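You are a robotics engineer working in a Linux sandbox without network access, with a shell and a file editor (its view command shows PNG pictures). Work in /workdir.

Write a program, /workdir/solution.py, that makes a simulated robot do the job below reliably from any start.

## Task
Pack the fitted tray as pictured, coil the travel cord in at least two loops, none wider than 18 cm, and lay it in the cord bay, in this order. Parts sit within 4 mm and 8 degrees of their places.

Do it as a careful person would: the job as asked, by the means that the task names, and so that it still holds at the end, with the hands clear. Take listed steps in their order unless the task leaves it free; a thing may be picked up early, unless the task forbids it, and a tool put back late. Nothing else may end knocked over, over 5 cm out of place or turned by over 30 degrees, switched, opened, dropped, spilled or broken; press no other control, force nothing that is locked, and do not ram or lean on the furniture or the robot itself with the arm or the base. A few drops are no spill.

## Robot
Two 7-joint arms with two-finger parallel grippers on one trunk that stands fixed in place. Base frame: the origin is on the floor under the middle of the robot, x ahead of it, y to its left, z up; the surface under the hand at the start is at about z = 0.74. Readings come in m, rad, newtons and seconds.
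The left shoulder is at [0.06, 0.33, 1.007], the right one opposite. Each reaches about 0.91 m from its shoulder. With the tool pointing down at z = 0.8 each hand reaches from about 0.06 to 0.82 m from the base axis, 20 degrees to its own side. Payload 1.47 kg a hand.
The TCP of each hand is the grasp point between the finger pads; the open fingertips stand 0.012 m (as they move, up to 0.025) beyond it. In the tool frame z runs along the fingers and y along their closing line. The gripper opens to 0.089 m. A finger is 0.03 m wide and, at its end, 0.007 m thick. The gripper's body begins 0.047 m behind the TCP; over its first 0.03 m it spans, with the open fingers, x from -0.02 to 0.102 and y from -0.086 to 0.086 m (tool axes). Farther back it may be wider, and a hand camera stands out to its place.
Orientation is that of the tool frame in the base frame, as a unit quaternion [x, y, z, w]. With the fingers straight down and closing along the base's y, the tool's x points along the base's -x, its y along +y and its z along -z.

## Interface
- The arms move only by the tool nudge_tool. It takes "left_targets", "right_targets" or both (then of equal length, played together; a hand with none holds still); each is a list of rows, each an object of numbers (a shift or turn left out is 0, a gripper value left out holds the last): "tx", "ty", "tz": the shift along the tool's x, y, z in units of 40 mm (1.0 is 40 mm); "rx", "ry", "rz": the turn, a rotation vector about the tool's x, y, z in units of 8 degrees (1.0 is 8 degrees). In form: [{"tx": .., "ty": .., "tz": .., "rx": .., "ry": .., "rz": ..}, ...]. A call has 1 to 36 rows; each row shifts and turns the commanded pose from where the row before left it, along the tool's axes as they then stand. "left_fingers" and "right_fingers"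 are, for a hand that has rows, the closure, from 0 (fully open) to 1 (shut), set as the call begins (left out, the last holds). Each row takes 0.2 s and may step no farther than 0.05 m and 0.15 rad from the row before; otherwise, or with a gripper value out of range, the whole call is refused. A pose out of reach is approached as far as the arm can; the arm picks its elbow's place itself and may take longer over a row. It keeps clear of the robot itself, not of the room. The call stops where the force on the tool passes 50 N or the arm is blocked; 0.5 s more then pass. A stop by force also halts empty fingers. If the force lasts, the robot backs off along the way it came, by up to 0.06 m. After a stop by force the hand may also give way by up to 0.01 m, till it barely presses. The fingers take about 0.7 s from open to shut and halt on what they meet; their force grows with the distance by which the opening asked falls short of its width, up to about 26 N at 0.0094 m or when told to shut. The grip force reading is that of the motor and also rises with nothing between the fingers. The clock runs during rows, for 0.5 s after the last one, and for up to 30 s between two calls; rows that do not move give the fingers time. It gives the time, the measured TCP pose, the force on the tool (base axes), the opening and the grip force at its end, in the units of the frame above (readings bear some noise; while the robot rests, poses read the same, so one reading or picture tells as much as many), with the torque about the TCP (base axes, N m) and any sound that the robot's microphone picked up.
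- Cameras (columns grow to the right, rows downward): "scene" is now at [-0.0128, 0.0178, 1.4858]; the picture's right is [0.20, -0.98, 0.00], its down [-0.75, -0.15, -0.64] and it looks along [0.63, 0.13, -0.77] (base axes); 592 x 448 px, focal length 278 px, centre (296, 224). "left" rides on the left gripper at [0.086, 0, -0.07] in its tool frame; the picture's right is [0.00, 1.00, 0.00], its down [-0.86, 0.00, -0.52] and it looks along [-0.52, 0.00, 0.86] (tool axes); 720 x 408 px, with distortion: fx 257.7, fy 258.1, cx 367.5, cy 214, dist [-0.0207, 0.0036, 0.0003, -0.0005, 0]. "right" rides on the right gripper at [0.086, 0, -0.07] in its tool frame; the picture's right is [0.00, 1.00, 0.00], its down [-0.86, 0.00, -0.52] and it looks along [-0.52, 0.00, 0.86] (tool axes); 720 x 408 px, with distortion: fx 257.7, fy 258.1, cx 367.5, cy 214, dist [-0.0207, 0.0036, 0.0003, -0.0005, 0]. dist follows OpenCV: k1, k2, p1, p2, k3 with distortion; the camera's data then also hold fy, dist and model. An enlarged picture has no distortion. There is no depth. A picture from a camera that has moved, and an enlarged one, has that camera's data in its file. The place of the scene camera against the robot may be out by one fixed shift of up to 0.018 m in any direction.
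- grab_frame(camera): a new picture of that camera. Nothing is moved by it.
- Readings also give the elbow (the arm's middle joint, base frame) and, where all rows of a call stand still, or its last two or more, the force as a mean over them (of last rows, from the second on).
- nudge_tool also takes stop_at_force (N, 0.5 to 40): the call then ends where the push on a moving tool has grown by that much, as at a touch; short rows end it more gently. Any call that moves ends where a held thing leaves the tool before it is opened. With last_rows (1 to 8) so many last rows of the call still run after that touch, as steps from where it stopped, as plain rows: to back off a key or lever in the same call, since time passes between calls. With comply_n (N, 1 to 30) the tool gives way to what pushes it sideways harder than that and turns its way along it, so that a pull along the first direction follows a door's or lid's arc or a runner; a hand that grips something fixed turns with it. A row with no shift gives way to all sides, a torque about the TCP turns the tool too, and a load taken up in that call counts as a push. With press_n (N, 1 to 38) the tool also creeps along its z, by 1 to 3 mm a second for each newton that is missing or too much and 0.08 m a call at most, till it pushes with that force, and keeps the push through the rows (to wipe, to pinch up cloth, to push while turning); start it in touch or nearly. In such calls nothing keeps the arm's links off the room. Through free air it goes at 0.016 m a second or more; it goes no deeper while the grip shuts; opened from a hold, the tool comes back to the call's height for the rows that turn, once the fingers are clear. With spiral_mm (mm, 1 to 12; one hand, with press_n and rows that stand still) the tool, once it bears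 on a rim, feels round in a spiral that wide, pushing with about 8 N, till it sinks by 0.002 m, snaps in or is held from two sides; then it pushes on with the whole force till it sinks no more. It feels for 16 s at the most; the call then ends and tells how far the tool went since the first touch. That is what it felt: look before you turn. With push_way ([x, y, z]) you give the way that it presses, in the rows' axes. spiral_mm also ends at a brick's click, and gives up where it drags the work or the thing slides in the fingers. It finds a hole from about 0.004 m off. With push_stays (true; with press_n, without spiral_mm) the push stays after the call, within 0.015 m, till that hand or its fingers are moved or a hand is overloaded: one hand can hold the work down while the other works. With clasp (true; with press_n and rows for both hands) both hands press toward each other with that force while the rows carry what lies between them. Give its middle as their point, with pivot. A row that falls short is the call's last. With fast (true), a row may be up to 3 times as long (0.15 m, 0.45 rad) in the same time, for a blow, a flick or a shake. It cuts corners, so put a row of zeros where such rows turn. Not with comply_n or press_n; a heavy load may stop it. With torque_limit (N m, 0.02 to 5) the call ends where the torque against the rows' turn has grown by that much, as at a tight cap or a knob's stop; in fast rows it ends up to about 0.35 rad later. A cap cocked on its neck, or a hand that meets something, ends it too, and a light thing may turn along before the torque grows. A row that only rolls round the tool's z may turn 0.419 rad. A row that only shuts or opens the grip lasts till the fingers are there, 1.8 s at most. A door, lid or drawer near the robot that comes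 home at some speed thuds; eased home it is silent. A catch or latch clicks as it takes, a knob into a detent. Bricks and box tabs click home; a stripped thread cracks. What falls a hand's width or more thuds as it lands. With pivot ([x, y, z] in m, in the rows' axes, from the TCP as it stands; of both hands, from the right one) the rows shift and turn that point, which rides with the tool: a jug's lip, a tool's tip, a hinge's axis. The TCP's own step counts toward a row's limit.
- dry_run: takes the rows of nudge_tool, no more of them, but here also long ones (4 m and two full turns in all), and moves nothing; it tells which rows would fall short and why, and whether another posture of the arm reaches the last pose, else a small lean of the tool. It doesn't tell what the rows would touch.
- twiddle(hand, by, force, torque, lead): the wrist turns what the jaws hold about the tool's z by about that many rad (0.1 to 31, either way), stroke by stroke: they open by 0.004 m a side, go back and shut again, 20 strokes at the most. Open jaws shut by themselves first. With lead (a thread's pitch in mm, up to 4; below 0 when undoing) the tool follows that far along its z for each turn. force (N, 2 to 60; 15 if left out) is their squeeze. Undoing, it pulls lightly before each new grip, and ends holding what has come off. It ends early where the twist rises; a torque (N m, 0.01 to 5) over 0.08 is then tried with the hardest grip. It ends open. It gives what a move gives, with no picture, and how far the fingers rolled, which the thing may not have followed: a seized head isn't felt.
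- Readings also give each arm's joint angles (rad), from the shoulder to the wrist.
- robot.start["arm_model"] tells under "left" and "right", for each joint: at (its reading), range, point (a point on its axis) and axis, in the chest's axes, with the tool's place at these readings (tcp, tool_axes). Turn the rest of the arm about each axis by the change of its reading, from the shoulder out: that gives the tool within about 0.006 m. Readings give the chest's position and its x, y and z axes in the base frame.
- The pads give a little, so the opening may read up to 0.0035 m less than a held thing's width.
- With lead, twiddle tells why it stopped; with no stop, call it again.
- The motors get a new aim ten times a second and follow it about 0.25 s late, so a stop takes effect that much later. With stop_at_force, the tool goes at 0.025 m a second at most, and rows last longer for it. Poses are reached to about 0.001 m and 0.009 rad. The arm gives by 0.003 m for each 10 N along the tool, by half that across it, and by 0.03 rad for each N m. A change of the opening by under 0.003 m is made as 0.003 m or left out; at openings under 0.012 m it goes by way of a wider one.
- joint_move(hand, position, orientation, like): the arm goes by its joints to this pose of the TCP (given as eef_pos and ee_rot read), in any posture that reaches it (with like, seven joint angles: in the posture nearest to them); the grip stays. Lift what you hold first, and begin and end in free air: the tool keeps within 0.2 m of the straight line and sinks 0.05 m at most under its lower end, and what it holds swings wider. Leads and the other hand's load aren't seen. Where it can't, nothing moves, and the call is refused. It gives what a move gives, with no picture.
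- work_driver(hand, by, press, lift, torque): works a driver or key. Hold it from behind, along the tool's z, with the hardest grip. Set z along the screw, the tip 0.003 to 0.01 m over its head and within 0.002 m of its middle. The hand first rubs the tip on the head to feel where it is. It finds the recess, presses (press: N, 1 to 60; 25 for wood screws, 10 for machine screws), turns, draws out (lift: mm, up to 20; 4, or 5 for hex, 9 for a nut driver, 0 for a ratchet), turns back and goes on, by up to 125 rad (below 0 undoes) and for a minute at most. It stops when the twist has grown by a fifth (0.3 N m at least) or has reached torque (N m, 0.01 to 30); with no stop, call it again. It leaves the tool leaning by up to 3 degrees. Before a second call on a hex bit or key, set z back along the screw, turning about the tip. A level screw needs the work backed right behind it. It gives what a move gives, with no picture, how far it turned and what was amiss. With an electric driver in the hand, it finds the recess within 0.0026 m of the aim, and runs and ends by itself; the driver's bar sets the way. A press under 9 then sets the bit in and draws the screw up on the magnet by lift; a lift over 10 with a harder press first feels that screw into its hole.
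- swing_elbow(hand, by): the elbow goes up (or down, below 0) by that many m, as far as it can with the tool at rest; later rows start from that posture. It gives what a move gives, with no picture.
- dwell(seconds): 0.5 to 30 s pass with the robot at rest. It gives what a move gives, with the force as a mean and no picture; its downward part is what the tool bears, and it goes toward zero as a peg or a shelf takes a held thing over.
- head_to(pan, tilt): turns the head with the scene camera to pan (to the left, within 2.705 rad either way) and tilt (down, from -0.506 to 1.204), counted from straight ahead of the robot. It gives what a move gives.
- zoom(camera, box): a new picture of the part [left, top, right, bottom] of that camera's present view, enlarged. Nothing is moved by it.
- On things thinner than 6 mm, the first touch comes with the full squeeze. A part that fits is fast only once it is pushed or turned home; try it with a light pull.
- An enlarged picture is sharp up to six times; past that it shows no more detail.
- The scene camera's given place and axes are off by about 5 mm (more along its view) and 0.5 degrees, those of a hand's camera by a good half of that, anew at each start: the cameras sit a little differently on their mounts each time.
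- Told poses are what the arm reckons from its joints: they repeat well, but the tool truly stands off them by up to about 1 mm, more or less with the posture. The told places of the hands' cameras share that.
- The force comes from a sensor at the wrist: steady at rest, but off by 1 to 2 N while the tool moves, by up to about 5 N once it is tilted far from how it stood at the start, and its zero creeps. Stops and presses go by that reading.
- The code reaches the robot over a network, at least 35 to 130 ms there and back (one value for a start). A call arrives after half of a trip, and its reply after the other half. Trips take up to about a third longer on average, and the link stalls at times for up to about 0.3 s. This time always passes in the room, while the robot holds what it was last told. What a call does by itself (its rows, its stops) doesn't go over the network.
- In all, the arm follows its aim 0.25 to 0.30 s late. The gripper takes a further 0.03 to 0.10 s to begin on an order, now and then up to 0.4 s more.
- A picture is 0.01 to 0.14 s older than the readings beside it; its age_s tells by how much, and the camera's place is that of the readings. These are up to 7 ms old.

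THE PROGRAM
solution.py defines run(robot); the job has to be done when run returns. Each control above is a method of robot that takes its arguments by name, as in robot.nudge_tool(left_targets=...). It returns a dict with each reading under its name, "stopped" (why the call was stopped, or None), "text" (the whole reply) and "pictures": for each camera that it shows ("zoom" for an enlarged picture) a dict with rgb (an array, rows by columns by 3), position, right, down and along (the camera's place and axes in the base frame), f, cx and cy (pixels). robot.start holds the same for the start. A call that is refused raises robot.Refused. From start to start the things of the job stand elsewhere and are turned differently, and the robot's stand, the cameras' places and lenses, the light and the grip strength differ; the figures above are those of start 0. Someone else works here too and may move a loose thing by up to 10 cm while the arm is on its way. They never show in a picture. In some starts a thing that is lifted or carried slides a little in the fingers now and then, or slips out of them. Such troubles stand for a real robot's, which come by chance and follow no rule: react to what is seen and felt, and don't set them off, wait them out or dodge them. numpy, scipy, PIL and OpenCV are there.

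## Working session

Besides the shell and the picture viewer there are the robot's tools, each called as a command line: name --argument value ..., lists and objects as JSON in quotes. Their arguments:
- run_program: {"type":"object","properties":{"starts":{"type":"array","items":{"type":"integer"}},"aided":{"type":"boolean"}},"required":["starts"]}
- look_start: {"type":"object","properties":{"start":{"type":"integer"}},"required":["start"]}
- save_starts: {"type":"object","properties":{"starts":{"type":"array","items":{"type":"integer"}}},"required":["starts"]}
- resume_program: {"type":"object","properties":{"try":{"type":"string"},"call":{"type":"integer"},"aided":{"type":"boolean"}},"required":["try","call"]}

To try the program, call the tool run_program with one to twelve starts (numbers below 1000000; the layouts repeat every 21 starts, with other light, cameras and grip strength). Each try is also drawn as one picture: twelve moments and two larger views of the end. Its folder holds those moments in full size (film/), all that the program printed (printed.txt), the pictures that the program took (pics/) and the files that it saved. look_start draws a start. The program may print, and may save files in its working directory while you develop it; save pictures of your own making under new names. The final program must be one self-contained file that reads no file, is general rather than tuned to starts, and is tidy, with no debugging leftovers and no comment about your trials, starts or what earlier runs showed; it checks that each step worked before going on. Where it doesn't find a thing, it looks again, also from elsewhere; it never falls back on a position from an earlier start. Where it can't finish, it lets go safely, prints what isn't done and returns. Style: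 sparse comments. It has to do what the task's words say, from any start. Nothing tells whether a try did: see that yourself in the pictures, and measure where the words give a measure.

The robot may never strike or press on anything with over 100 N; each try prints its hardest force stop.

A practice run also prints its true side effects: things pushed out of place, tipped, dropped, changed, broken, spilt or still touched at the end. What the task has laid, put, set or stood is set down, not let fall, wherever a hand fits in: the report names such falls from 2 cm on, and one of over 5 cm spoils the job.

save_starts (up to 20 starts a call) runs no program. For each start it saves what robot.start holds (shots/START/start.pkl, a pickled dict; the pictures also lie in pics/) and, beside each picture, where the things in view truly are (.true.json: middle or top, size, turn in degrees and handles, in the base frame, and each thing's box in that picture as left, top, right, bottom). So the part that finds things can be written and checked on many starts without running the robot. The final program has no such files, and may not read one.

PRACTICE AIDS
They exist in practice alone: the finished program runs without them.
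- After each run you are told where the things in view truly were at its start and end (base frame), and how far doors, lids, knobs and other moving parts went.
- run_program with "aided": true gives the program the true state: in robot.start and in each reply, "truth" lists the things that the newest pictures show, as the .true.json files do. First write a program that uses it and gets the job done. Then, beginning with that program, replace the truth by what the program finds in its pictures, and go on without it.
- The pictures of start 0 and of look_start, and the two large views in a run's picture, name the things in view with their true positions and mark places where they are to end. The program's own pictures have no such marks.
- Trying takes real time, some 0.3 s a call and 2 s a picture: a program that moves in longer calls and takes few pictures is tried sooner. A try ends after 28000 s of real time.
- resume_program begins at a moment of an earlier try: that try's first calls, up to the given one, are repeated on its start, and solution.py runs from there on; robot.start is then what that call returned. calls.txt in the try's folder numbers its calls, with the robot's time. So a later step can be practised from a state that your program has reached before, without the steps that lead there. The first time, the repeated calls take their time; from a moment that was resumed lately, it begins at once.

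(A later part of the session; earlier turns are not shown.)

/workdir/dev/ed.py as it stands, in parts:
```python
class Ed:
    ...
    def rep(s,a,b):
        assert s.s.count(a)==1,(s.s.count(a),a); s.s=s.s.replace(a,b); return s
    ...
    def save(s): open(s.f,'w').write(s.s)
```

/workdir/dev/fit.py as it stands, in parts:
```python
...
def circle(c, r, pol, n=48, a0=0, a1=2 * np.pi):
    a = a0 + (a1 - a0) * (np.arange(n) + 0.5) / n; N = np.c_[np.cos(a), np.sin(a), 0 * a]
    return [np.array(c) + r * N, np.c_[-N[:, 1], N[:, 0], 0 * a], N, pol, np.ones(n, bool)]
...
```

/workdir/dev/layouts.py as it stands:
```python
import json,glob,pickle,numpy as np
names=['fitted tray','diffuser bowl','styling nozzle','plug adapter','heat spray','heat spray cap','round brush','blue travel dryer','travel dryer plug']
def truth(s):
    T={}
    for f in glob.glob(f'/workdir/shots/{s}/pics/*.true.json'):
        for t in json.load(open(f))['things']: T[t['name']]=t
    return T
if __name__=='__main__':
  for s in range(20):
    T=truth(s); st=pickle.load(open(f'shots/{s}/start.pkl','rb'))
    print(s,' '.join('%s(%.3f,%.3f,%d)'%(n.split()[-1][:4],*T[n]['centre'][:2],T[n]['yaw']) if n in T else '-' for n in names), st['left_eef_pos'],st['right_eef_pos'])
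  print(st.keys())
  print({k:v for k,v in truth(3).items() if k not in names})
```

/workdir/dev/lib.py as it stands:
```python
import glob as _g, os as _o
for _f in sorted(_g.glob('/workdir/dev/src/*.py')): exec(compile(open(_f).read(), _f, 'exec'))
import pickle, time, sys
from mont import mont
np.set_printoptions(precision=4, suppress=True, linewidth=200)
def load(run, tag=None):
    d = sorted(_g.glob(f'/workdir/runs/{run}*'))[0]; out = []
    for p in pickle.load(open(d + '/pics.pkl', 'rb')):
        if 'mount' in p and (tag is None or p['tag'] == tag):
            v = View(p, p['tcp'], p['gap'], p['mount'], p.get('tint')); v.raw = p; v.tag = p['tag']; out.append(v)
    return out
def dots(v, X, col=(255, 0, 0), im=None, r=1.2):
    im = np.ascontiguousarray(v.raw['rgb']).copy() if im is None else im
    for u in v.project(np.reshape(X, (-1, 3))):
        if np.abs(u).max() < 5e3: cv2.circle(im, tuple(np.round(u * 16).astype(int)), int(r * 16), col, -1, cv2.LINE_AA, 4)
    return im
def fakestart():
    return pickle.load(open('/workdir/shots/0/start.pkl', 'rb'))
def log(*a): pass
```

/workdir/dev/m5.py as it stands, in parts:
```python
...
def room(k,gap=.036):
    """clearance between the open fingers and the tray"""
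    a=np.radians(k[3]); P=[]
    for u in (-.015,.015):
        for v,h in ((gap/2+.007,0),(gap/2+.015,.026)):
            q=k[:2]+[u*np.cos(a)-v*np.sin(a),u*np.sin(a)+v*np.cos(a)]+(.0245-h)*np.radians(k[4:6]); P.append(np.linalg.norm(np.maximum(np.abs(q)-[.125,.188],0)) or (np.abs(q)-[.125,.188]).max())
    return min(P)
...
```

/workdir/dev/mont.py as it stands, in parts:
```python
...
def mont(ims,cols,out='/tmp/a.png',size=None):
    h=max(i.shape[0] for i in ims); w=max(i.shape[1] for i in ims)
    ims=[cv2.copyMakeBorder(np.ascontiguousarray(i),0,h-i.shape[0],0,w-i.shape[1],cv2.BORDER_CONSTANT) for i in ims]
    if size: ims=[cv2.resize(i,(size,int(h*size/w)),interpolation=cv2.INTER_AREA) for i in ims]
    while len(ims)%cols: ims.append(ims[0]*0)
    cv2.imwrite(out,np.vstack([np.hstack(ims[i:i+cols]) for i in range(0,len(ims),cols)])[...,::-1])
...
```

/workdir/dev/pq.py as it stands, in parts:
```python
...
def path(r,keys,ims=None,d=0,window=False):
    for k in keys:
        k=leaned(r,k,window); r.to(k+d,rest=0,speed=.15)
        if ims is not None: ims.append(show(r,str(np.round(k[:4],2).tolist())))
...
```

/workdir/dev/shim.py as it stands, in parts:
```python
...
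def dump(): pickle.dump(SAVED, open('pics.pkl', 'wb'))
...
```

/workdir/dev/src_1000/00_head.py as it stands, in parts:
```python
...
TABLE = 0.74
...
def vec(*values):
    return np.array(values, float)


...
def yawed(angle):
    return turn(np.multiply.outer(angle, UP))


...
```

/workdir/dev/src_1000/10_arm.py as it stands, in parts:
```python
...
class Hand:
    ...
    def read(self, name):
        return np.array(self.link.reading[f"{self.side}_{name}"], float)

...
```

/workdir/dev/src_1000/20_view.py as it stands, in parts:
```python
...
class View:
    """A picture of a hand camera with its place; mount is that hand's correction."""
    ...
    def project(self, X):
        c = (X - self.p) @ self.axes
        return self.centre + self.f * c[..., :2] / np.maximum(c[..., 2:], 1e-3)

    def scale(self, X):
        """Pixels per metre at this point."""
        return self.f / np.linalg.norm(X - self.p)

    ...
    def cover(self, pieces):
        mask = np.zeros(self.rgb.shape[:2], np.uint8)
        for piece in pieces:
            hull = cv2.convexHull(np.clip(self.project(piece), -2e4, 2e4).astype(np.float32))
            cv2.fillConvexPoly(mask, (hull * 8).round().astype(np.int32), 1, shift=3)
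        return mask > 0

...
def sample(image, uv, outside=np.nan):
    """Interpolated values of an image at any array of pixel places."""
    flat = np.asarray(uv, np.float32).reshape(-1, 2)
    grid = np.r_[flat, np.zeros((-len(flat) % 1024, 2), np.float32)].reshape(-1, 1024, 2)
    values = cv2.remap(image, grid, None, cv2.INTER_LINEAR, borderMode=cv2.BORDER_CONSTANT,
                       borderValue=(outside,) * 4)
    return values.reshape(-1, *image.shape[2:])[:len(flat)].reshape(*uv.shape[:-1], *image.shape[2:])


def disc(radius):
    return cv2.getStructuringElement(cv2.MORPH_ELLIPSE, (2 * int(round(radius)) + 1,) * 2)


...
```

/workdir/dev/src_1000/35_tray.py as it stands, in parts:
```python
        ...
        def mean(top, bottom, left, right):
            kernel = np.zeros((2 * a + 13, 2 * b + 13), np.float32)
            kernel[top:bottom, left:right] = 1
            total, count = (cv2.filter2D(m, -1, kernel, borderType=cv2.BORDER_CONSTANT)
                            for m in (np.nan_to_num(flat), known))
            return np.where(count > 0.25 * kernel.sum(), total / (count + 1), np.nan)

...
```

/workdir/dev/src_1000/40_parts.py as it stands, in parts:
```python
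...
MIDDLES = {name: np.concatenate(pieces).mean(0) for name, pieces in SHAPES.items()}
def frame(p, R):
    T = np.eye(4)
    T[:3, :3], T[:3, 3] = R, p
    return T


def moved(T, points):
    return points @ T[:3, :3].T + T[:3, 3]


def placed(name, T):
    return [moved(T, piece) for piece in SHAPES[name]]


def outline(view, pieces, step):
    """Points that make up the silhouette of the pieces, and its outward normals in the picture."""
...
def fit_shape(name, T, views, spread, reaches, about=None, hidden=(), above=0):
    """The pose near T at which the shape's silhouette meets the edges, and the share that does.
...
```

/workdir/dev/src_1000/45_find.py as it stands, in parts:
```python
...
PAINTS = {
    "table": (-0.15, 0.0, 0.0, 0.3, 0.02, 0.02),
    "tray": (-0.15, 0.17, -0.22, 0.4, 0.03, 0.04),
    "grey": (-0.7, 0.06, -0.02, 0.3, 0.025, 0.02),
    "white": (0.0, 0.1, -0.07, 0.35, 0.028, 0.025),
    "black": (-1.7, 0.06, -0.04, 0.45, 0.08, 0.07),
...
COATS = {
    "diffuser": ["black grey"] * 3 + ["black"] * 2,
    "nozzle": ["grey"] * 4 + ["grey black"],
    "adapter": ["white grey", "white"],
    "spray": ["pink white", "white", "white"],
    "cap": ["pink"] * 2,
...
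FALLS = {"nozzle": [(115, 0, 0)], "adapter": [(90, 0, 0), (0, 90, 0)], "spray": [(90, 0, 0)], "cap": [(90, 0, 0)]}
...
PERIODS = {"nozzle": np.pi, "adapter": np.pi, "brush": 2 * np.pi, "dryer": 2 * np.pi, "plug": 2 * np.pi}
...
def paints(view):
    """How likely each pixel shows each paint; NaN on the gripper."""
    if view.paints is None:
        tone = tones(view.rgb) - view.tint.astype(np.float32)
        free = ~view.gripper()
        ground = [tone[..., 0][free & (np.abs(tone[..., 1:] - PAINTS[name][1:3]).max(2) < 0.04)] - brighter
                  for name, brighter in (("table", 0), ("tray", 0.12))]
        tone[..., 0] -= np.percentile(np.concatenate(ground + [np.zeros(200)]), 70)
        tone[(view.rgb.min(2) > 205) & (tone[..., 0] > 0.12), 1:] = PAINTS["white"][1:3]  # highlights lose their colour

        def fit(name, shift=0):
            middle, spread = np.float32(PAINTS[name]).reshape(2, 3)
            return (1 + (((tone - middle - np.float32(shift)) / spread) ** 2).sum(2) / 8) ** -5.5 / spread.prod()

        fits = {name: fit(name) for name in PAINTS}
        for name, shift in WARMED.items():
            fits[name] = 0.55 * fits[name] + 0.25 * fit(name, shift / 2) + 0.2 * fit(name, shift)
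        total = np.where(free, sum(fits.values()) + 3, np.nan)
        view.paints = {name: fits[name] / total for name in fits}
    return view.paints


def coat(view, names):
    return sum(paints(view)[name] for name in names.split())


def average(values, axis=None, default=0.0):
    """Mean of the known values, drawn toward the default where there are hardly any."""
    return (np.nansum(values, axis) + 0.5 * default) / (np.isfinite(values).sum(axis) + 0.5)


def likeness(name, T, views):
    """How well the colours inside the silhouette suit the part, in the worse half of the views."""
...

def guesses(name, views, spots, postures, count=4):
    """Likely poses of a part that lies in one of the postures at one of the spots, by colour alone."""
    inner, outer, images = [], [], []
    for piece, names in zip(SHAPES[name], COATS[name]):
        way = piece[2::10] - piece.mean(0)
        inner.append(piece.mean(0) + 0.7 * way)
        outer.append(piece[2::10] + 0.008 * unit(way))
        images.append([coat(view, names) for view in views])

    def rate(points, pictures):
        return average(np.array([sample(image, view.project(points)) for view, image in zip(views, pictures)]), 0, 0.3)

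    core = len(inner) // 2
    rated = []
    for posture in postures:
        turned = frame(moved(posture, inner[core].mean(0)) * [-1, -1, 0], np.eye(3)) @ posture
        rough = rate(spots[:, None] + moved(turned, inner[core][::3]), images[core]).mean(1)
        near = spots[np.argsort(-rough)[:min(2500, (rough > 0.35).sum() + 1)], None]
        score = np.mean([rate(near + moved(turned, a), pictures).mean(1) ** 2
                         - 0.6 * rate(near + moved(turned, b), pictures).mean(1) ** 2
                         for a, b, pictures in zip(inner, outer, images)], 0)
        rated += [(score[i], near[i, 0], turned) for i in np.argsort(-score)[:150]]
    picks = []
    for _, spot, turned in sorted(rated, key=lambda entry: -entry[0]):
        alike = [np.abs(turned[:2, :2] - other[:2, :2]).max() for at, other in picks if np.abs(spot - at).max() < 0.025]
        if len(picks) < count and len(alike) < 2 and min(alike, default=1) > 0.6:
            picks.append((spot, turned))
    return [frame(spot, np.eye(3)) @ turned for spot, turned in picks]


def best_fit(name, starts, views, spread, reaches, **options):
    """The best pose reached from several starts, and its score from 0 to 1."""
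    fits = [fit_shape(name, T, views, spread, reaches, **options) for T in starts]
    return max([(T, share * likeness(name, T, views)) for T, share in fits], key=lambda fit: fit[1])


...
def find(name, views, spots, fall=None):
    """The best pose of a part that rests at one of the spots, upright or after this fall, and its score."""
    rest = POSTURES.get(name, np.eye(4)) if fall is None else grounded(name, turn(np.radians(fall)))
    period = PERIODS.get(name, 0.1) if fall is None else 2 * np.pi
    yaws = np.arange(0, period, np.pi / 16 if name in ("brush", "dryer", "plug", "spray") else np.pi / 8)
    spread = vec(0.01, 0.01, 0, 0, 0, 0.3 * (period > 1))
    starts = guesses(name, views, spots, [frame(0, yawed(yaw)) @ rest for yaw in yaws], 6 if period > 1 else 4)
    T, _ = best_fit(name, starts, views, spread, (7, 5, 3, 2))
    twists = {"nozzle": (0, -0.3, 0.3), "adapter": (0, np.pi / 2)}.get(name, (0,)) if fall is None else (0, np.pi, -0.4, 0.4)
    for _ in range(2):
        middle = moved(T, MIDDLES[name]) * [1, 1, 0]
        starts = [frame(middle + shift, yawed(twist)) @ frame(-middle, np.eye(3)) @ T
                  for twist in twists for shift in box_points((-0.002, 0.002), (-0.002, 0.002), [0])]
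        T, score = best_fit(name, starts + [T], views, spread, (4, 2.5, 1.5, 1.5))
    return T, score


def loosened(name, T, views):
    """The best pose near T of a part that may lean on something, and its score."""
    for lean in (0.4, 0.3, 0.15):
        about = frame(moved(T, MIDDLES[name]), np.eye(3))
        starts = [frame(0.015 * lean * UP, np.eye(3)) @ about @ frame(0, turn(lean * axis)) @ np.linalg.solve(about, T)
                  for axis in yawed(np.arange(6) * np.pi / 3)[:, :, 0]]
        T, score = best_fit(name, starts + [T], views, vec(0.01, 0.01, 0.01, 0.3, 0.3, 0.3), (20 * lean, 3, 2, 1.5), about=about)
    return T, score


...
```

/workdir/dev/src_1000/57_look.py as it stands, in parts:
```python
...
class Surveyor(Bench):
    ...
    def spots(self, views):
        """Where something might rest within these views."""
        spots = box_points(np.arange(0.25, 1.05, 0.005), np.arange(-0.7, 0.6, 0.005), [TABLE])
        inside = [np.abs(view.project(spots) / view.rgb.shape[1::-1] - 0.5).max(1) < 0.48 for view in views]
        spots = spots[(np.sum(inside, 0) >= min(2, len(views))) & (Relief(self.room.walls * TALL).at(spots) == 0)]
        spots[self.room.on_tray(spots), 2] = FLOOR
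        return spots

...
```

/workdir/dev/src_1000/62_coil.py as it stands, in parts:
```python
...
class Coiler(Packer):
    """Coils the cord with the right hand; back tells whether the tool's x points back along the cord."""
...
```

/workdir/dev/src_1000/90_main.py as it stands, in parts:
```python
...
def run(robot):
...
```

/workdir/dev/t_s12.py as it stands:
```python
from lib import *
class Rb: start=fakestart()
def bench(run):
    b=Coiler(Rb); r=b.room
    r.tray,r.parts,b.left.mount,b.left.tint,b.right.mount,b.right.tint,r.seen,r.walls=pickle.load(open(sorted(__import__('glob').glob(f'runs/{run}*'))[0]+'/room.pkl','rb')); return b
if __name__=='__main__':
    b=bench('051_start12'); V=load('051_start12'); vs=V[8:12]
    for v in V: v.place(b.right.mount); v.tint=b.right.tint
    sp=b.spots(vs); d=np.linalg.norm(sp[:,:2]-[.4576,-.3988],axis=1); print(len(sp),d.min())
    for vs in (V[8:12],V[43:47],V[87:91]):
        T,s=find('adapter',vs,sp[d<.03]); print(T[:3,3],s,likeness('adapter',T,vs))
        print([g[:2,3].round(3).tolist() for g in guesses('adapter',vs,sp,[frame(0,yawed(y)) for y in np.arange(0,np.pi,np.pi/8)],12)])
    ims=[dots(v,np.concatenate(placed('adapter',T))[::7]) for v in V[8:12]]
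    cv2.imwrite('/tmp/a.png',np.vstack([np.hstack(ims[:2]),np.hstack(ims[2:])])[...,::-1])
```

```bash
cd /workdir && cat > dev/t_f2.py <<'E'
import os; os.environ['OMP_NUM_THREADS']='1'
import sys; sys.path.insert(0,'/workdir/dev')
from t_s12 import *
import glob, multiprocessing as mp
from layouts import truth as TR
cv2.setNumThreads(1)
TN={'diffuser':'diffuser bowl','nozzle':'styling nozzle','adapter':'plug adapter','spray':'heat spray','cap':'heat spray cap','brush':'round brush'}
RUNS=[x.split('/')[-1] for p in ('048','051','055','056') for x in sorted(glob.glob(f'runs/{p}*'))]
def setup(run):
    P=pickle.load(open(f'runs/{run}/pics.pkl','rb')); r=pickle.load(open(f'runs/{run}/room.pkl','rb')); b=Coiler(Rb); s=int(run.split('start')[1]); T=TR(s%21)
    b.room.tray=vec(*T['fitted tray']['centre'][:2],0) if 'fitted tray' in T else r[0]; b.room.walls=r[7]
    n=next(i for i,p in enumerate(P) if p['tint'] is not None)
    vs=[View(p,p['tcp'],p['gap'],r[4],r[5]) for p in P[n-4:n]]
    for v,p in zip(vs,P[n-4:n]): v.raw=p
    return b,vs,{k:frame(vec(*T[t]['centre'][:2],TABLE),yawed(np.radians(T[t]['yaw']))) for k,t in TN.items() if t in T}
def outside(name,T,views):
    rates=[]
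    for v in views:
        pcs=placed(name,T); m=v.cover(pcs).astype(np.uint8); k=v.scale(T[:3,3])/1000
        band=(cv2.dilate(m,disc(max(2,5*k)))>0)&~(cv2.dilate(m,disc(max(1,1.5*k)))>0)
        c=coat(v,' '.join(set(' '.join(COATS[name]).split())))[band]
        if np.isfinite(c).sum()>30: rates.append(np.nanmean(c))
    return np.mean(rates) if rates else 0.
def one(run):
    b,vs,P=setup(run); sp=b.spots(vs); out=[]
    for name in P:
        period=PERIODS.get(name,.1); yaws=np.arange(0,period,np.pi/16 if name in('brush','spray') else np.pi/8); spread=vec(.01,.01,0,0,0,.3*(period>1))
        G=guesses(name,vs,sp,[frame(0,yawed(y)) for y in yaws],12)
        near=np.linalg.norm((sp-P[name][:3,3])[:,:2],axis=1)
        T,s=find(name,vs,sp[near<.03]); true=(s/max(likeness(name,T,vs),1e-6),likeness(name,T,vs),outside(name,T,vs),np.linalg.norm((T-P[name])[:2,3]))
        rank=next((i for i,g in enumerate(G) if np.linalg.norm((g-P[name])[:2,3])<.02),-1); false=[]
        for g in G:
            if np.linalg.norm((g-P[name])[:2,3])>.05:
                T,sh=fit_shape(name,g,vs,spread,(7,5,3,2)); T,sh=fit_shape(name,T,vs,spread,(4,2.5,1.5,1.5)); false.append((sh,likeness(name,T,vs),outside(name,T,vs),*T[:2,3]))
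        out.append((run,name,rank,true,false))
    return out
if __name__=='__main__':
    with mp.Pool(2) as p: R=sum(p.map(one,RUNS,1),[])
    pickle.dump(R,open('/tmp/f2.pkl','wb'))
E
time python3 dev/t_f2.py && python3 - <<'E'
import pickle,numpy as np
np.set_printoptions(precision=2,suppress=True,linewidth=200)
R=pickle.load(open('/tmp/f2.pkl','rb'))
for name in ('diffuser','nozzle','adapter','spray','cap','brush'):
    r=[x for x in R if x[1]==name]; t=np.array([x[3] for x in r]); 
    print(name,len(r),'ranks',[ (x[0][-2:],x[2]) for x in r if x[2] not in (0,1)],'maxerr',t[:,3].max().round(4))
    for lab,f in (('old',lambda a:a[...,0]*a[...,1]),('new',lambda a:a[...,0]*a[...,1]*(1-a[...,2]))):
        ts=f(t); fs=np.array([f(np.array(x[4])).max() if x[4] else 0 for x in r]); print('  ',lab,'true',np.sort(ts)[:5],'false',np.sort(fs)[-5:],'margin',np.sort(ts-fs)[:4])
E
```

```text
diffuser 40 ranks [] maxerr 0.0021
   old true [0.57 0.58 0.62 0.64 0.64] false [0.15 0.17 0.18 0.2  0.21] margin [0.43 0.47 0.47 0.48]
   new true [0.56 0.57 0.59 0.63 0.64] false [0.14 0.14 0.15 0.19 0.2 ] margin [0.44 0.47 0.48 0.5 ]
nozzle 40 ranks [] maxerr 0.0018
   old true [0.55 0.56 0.59 0.6  0.61] false [0.25 0.25 0.25 0.25 0.27] margin [0.3  0.35 0.37 0.38]
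   new true [0.54 0.56 0.56 0.58 0.58] false [0.22 0.22 0.22 0.22 0.24] margin [0.32 0.36 0.37 0.37]
adapter 40 ranks [('49', -1)] maxerr 0.0023
   old true [0.44 0.63 0.65 0.66 0.69] false [0.44 0.45 0.46 0.46 0.48] margin [-0.03  0.23  0.25  0.26]
   new true [0.43 0.52 0.56 0.64 0.67] false [0.24 0.24 0.25 0.25 0.27] margin [0.17 0.28 0.35 0.44]
spray 40 ranks [('49', -1)] maxerr 0.0024
   old true [0.47 0.52 0.65 0.67 0.67] false [0.4  0.41 0.41 0.41 0.41] margin [0.16 0.24 0.31 0.31]
   new true [0.46 0.49 0.63 0.64 0.65] false [0.23 0.24 0.24 0.25 0.26] margin [0.29 0.32 0.42 0.43]
cap 40 ranks [] maxerr 0.002
   old true [0.54 0.67 0.69 0.71 0.71] false [0.31 0.33 0.34 0.34 0.36] margin [0.3  0.31 0.35 0.44]
   new true [0.5  0.66 0.68 0.69 0.7 ] false [0.27 0.3  0.3  0.31 0.32] margin [0.28 0.34 0.37 0.49]
brush 40 ranks [] maxerr 0.0019
   old true [0.51 0.53 0.56 0.57 0.59] false [0.2  0.22 0.23 0.24 0.24] margin [0.33 0.37 0.39 0.39]
   new true [0.49 0.51 0.55 0.56 0.57] false [0.18 0.19 0.19 0.21 0.21] margin [0.33 0.37 0.39 0.4 ]
real	1m50.571s
user	3m34.088s
sys	0m2.438s
```

```bash
cd /workdir && cat > dev/t_f3.py <<'E'
from t_f2 import *
b,vs,P=setup(sys.argv[1]); ims=[]; print(b.right.tint, vs[0].tint)
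for v in vs[:3]:
    p=paints(v); ims+=[v.raw['rgb'],np.nan_to_num(np.stack([p['white'],p['table'],p['grey']],-1)*255).astype(np.uint8)]
    print(np.percentile(v.rgb.reshape(-1,3),[50,75,90],axis=0).round().tolist())
mont(ims,2,size=640)
E
cd dev && python3 - <<'E'
import os,sys; os.chdir('/workdir'); sys.path.insert(0,'dev'); sys.argv=['x','056_start49']; exec(open('dev/t_f3.py').read())
E
```

```text
None [ 5.456  -0.0697 -0.0281]
[[223.0, 232.0, 216.0], [241.0, 254.0, 249.0], [250.0, 255.0, 254.0]]
[[212.0, 227.0, 212.0], [221.0, 237.0, 228.0], [228.0, 242.0, 233.0]]
[[202.0, 205.0, 188.0], [230.0, 241.0, 224.0], [254.0, 254.0, 241.0]]
```

View /tmp/a.png

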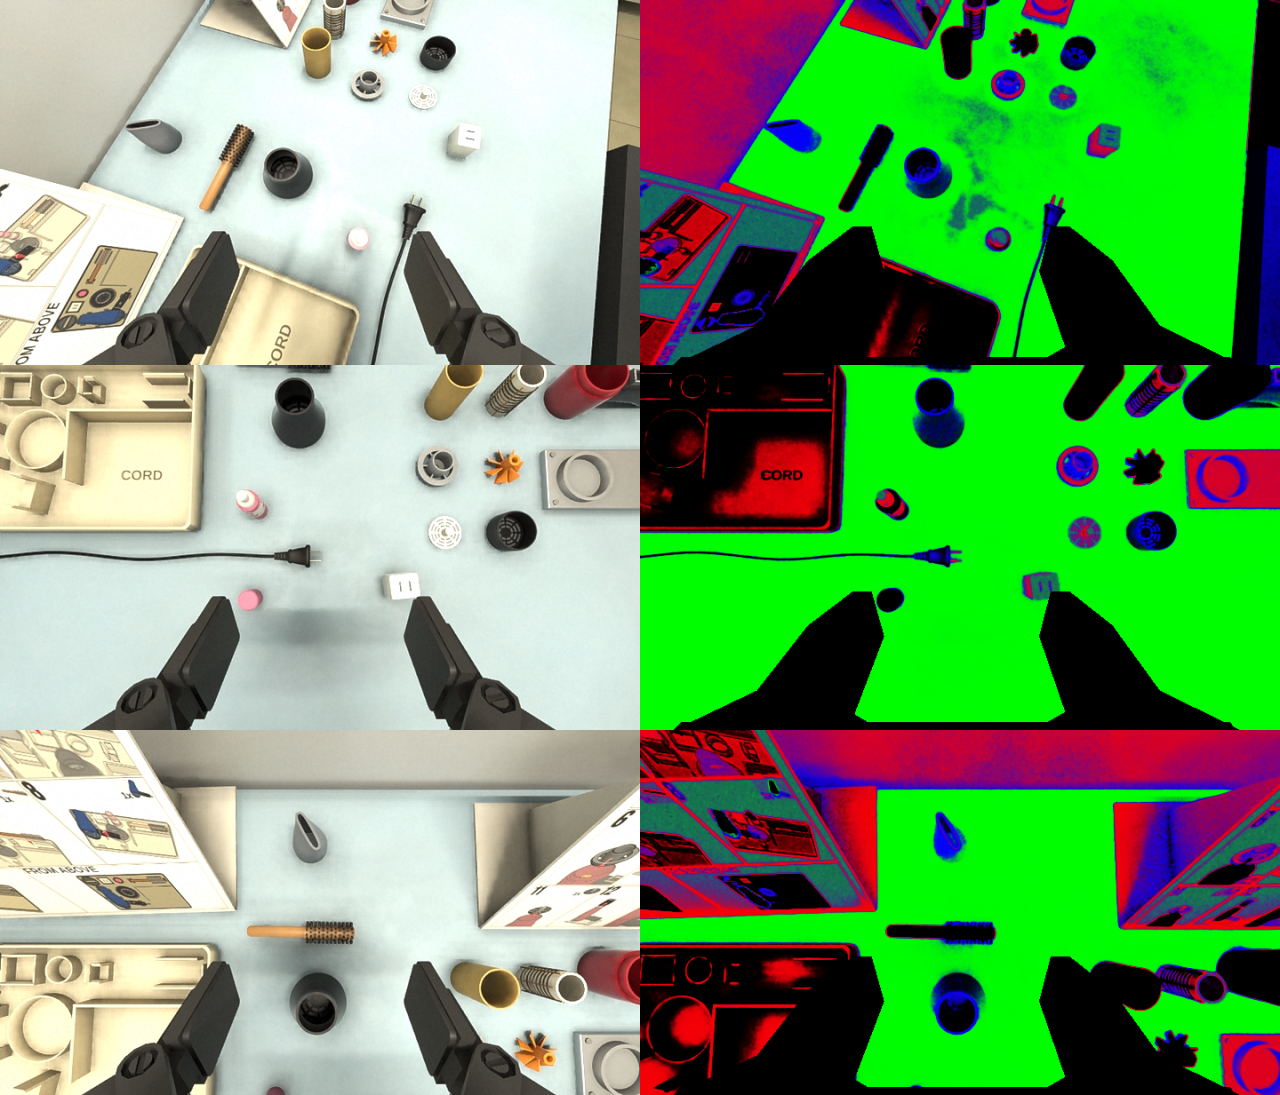

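```bash
cd /workdir && cat dev/ed.py; cat > /tmp/e1.py <<'E'
import sys; sys.path.insert(0,'/workdir/dev')
from ed import Ed
e=Ed('45_find.py')
e.rep('''        tone[(view.rgb.min(2) > 205) & (tone[..., 0] > 0.12), 1:] = PAINTS["white"][1:3]  # highlights lose their colour
''','''        burnt = view.rgb.min(2) > np.where(tone[..., 0] > 0.12, 205, 249)
        tone[burnt, 1:] = PAINTS["white"][1:3]  # highlights lose their colour
''')
e.rep('''def guesses(''','''def distinctness(name, T, views):
    """How little of the part's colours there is just outside its silhouette."""
    rates = []
    for view in views:
        mask, scale = view.cover(placed(name, T)).astype(np.uint8), np.clip(view.scale(T[:3, 3]) / 1000, 0.5, 4)
        band = cv2.dilate(mask, disc(5 * scale)) > cv2.dilate(mask, disc(1.5 * scale))
        rates.append(coat(view, " ".join(set(" ".join(COATS[name]).split())))[band])
    return 1 - average(np.concatenate(rates))


def guesses(''')
e.rep('''def best_fit(name, starts, views, spread, reaches, **options):
    """The best pose reached from several starts, and its score from 0 to 1."""
    fits = [fit_shape(name, T, views, spread, reaches, **options) for T in starts]
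    return max([(T, share * likeness(name, T, views)) for T, share in fits], key=lambda fit: fit[1])
''','''def best_fit(name, starts, views, spread, reaches, alone=False, **options):
    """The best pose reached from several starts, and its score from 0 to 1; alone if it has to stand out."""
    fits = [fit_shape(name, T, views, spread, reaches, **options) for T in starts]
    return max([(T, share * likeness(name, T, views) * (distinctness(name, T, views) if alone else 1))
                for T, share in fits], key=lambda fit: fit[1])
''')
e.rep("for yaw in yaws], 6 if period > 1 else 4)","for yaw in yaws], 10 if period > 1 else 6)")
e.rep("T, _ = best_fit(name, starts, views, spread, (7, 5, 3, 2))","T, _ = best_fit(name, starts, views, spread, (7, 5, 3, 2), True)")
e.rep("T, score = best_fit(name, starts + [T], views, spread, (4, 2.5, 1.5, 1.5))","T, score = best_fit(name, starts + [T], views, spread, (4, 2.5, 1.5, 1.5), True)")
e.rep("(20 * lean, 3, 2, 1.5), about=about)","(20 * lean, 3, 2, 1.5), True, about=about)")
e.save()
e=Ed('20_view.py')
e.rep("np.zeros((-len(flat) % 1024, 2), np.float32)]","np.zeros((1024 - len(flat) % 1024, 2), np.float32)]")
e.save()
E
python3 /tmp/e1.py && cat > dev/t_f4.py <<'E'
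import sys; sys.path.insert(0,'/workdir/dev')
from t_s12 import *
b=bench('056_start40'); V=load('056_start40')
for idx,xy in ((range(72,76),(.658,-.415)),(range(79,82),(.583,-.343)),(range(85,88),(.582,-.28)),(range(91,95),(.584,-.209))):
    vs=[V[i] for i in idx]; sp=b.spots(vs); sp=sp[np.linalg.norm(sp[:,:2]-xy,axis=1)<.1]
    for fall in (None,(90,0,0)):
        T,s=find('cap',vs,sp,fall); print(fall,moved(T,MIDDLES['cap']),T[:3,2].round(2),round(s,2),round(likeness('cap',T,vs),2),round(distinctness('cap',T,vs),2))
    T=frame(vec(*xy,TABLE),np.eye(3)); T,s=best_fit('cap',[T],vs,vec(.01,.01,0,0,0,0),(4,2.5,1.5,1.5),True); print('   from truth',T[:3,3],round(s,2))
    print('   guesses',[g[:2,3].round(3).tolist() for g in guesses('cap',vs,sp,[np.eye(4)],6)])
E
python3 dev/t_f4.py
```

```text
class Ed:
    def __init__(s,f): s.f='/workdir/dev/src/'+f; s.s=open(s.f).read()
    def rep(s,a,b):
        assert s.s.count(a)==1,(s.s.count(a),a); s.s=s.s.replace(a,b); return s
    def between(s,a,b,new):
        i=s.s.index(a); j=s.s.index(b,i) if b else len(s.s); s.s=s.s[:i]+new+s.s[j:]; return s
    def save(s): open(s.f,'w').write(s.s)
None [ 0.6582 -0.4154  0.7573] [0. 0. 1.] 0.56 0.89 0.95
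(90, 0, 0) [ 0.6581 -0.4104  0.754 ] [-0.07  1.    0.  ] 0.74 0.9 0.94
   from truth [ 0.6583 -0.4156  0.74  ] 0.54
   guesses [[0.655, -0.415], [0.68, -0.41]]
None [ 0.5828 -0.3436  0.7573] [0. 0. 1.] 0.72 0.9 0.98
(90, 0, 0) [ 0.5839 -0.3374  0.754 ] [0.08 1.   0.  ] 0.8 0.89 0.97
   from truth [ 0.5828 -0.3436  0.74  ] 0.72
   guesses [[0.58, -0.34], [0.605, -0.34]]
None [ 0.5848 -0.2813  0.7573] [0. 0. 1.] 0.41 0.78 0.81
(90, 0, 0) [ 0.578  -0.2756  0.754 ] [-0.68  0.74  0.  ] 0.76 0.84 0.99
   from truth [ 0.5822 -0.2781  0.74  ] 0.4
   guesses [[0.585, -0.28], [0.58, -0.255]]
None [ 0.5849 -0.2094  0.7573] [0. 0. 1.] 0.65 0.89 0.95
(90, 0, 0) [ 0.5842 -0.2158  0.754 ] [-0.01 -1.    0.  ] 0.74 0.9 0.94
   from truth [ 0.585  -0.2094  0.74  ] 0.65
   guesses [[0.585, -0.21]]
```

```bash
cd /workdir && cat > dev/t_f5.py <<'E'
import sys; sys.path.insert(0,'/workdir/dev')
from t_s12 import *
b=bench('056_start40'); V=load('056_start40'); ims=[]
for idx,xy in ((range(72,76),(.658,-.415)),(range(85,88),(.582,-.28))):
    vs=[V[i] for i in idx]; sp=b.spots(vs); sp=sp[np.linalg.norm(sp[:,:2]-xy,axis=1)<.1]
    Ts=[find('cap',vs,sp,fall)[0] for fall in (None,(90,0,0))]
    for v in vs:
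        c=v.project(moved(Ts[0],MIDDLES['cap'])).round().astype(int); K=3
        im=cv2.resize(np.ascontiguousarray(v.raw['rgb'][c[1]-55:c[1]+55,c[0]-55:c[0]+55]),None,fx=K,fy=K,interpolation=cv2.INTER_CUBIC)
        for T,col in zip(Ts,((0,255,0),(255,255,0))):
            for u in v.project(outline(v,placed('cap',T),4)[0]): cv2.circle(im,tuple(((u-c+55.5)*K).astype(int)),1,col,-1)
        ims.append(im); print(v.scale(Ts[0][:3,3]).round())
mont(ims,4)
E
python3 dev/t_f5.py
```

```text
1617.0
1616.0
1615.0
1625.0
1627.0
1624.0
1611.0
```

View /tmp/a.png

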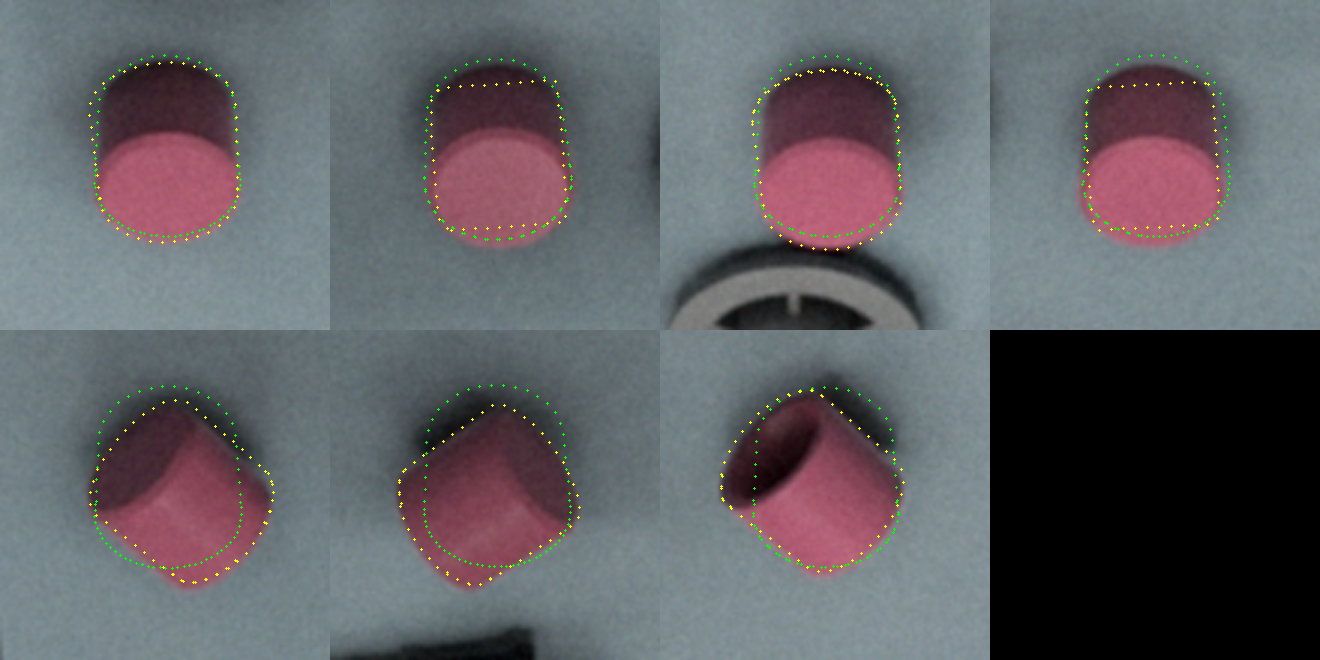

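```bash
cd /workdir && cat > dev/t_f4.py <<'E'
import sys; sys.path.insert(0,'/workdir/dev')
from t_s12 import *
def viewwise(name,T,views):
    return np.array([fit_shape(name,T,[v],vec(.003,.003,.003,0,0,0),(3.5,2.5,1.5,1.5))[1] for v in views])
for run,name,groups in (('056_start40','cap',((range(68,72),(.658,-.415)),(range(72,76),(.658,-.415)),(range(79,82),(.583,-.343)),(range(85,88),(.582,-.28)),(range(91,95),(.584,-.209)))),
   ('056_start49','adapter',((range(44,48),(.424,-.366)),(range(57,61),(.424,-.366)),(range(61,64),(.424,-.366))))):
  b=bench(run); V=load(run)
  for idx,xy in groups:
    vs=[V[i] for i in idx]; sp=b.spots(vs); sp=sp[np.linalg.norm(sp[:,:2]-xy,axis=1)<.1]
    for fall in (None,*FALLS[name]):
        T,s=find(name,vs,sp,fall); w=viewwise(name,T,vs); print(fall,moved(T,MIDDLES[name]),T[:3,2].round(2),round(s,2),round(likeness(name,T,vs),2),round(distinctness(name,T,vs),2),w.round(2),w.mean().round(2))
    print()
E
python3 dev/t_f4.py
```

```text
None [ 0.6593 -0.4152  0.7573] [0. 0. 1.] 0.77 0.91 0.97 [1.   0.96 1.   1.  ] 0.99
(90, 0, 0) [ 0.6557 -0.4208  0.754 ] [-0.47 -0.88  0.  ] 0.71 0.89 0.96 [0.91 0.86 0.94 0.75] 0.86

None [ 0.6582 -0.4154  0.7573] [0. 0. 1.] 0.56 0.89 0.95 [1.   0.98 1.   1.  ] 0.99
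(90, 0, 0) [ 0.6581 -0.4104  0.754 ] [-0.07  1.    0.  ] 0.74 0.9 0.94 [0.96 0.79 0.9  0.79] 0.86

None [ 0.5828 -0.3436  0.7573] [0. 0. 1.] 0.72 0.9 0.98 [1. 1. 1.] 1.0
(90, 0, 0) [ 0.5839 -0.3374  0.754 ] [0.08 1.   0.  ] 0.8 0.89 0.97 [0.93 0.79 0.95] 0.89

None [ 0.5848 -0.2813  0.7573] [0. 0. 1.] 0.41 0.78 0.81 [0.48 0.61 0.82] 0.64
(90, 0, 0) [ 0.578  -0.2756  0.754 ] [-0.68  0.74  0.  ] 0.76 0.84 0.99 [0.96 1.   0.97] 0.97

None [ 0.5849 -0.2094  0.7573] [0. 0. 1.] 0.65 0.89 0.95 [1. 1. 1. 1.] 1.0
(90, 0, 0) [ 0.5842 -0.2158  0.754 ] [-0.01 -1.    0.  ] 0.74 0.9 0.94 [0.94 0.81 0.96 0.76] 0.87

None [ 0.4239 -0.366   0.7692] [0. 0. 1.] 0.85 0.97 0.99 [0.98 1.   0.88 0.  ] 0.72
(90, 0, 0) [ 0.4282 -0.3741  0.756 ] [ 0.45 -0.89  0.  ] 0.52 0.9 0.86 [0.72 0.55 0.64 0.  ] 0.48
(0, 90, 0) [ 0.4206 -0.3556  0.759 ] [-0.1   0.99  0.  ] 0.72 0.96 0.9 [0.79 0.94 0.93 0.  ] 0.67

None [ 0.4236 -0.3656  0.7692] [0. 0. 1.] 0.82 0.97 0.99 [0.96 0.97 0.88 0.  ] 0.7
(90, 0, 0) [ 0.4299 -0.3634  0.756 ] [0.99 0.1  0.  ] 0.53 0.91 0.8 [0.61 0.83 0.83 0.  ] 0.57
(0, 90, 0) [ 0.4207 -0.3554  0.759 ] [-0.25  0.97  0.  ] 0.73 0.96 0.94 [0.85 0.91 0.77 0.  ] 0.63

None [ 0.4237 -0.3663  0.7692] [0. 0. 1.] 0.91 0.97 0.97 [0.99 0.99 0.99] 0.99
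(90, 0, 0) [ 0.4243 -0.3746  0.756 ] [ 0.12 -0.99  0.  ] 0.48 0.89 0.87 [0.73 0.75 0.71] 0.73
(0, 90, 0) [ 0.4241 -0.3766  0.759 ] [ 0.07 -1.    0.  ] 0.79 0.92 0.98 [0.92 0.84 0.94] 0.9
```

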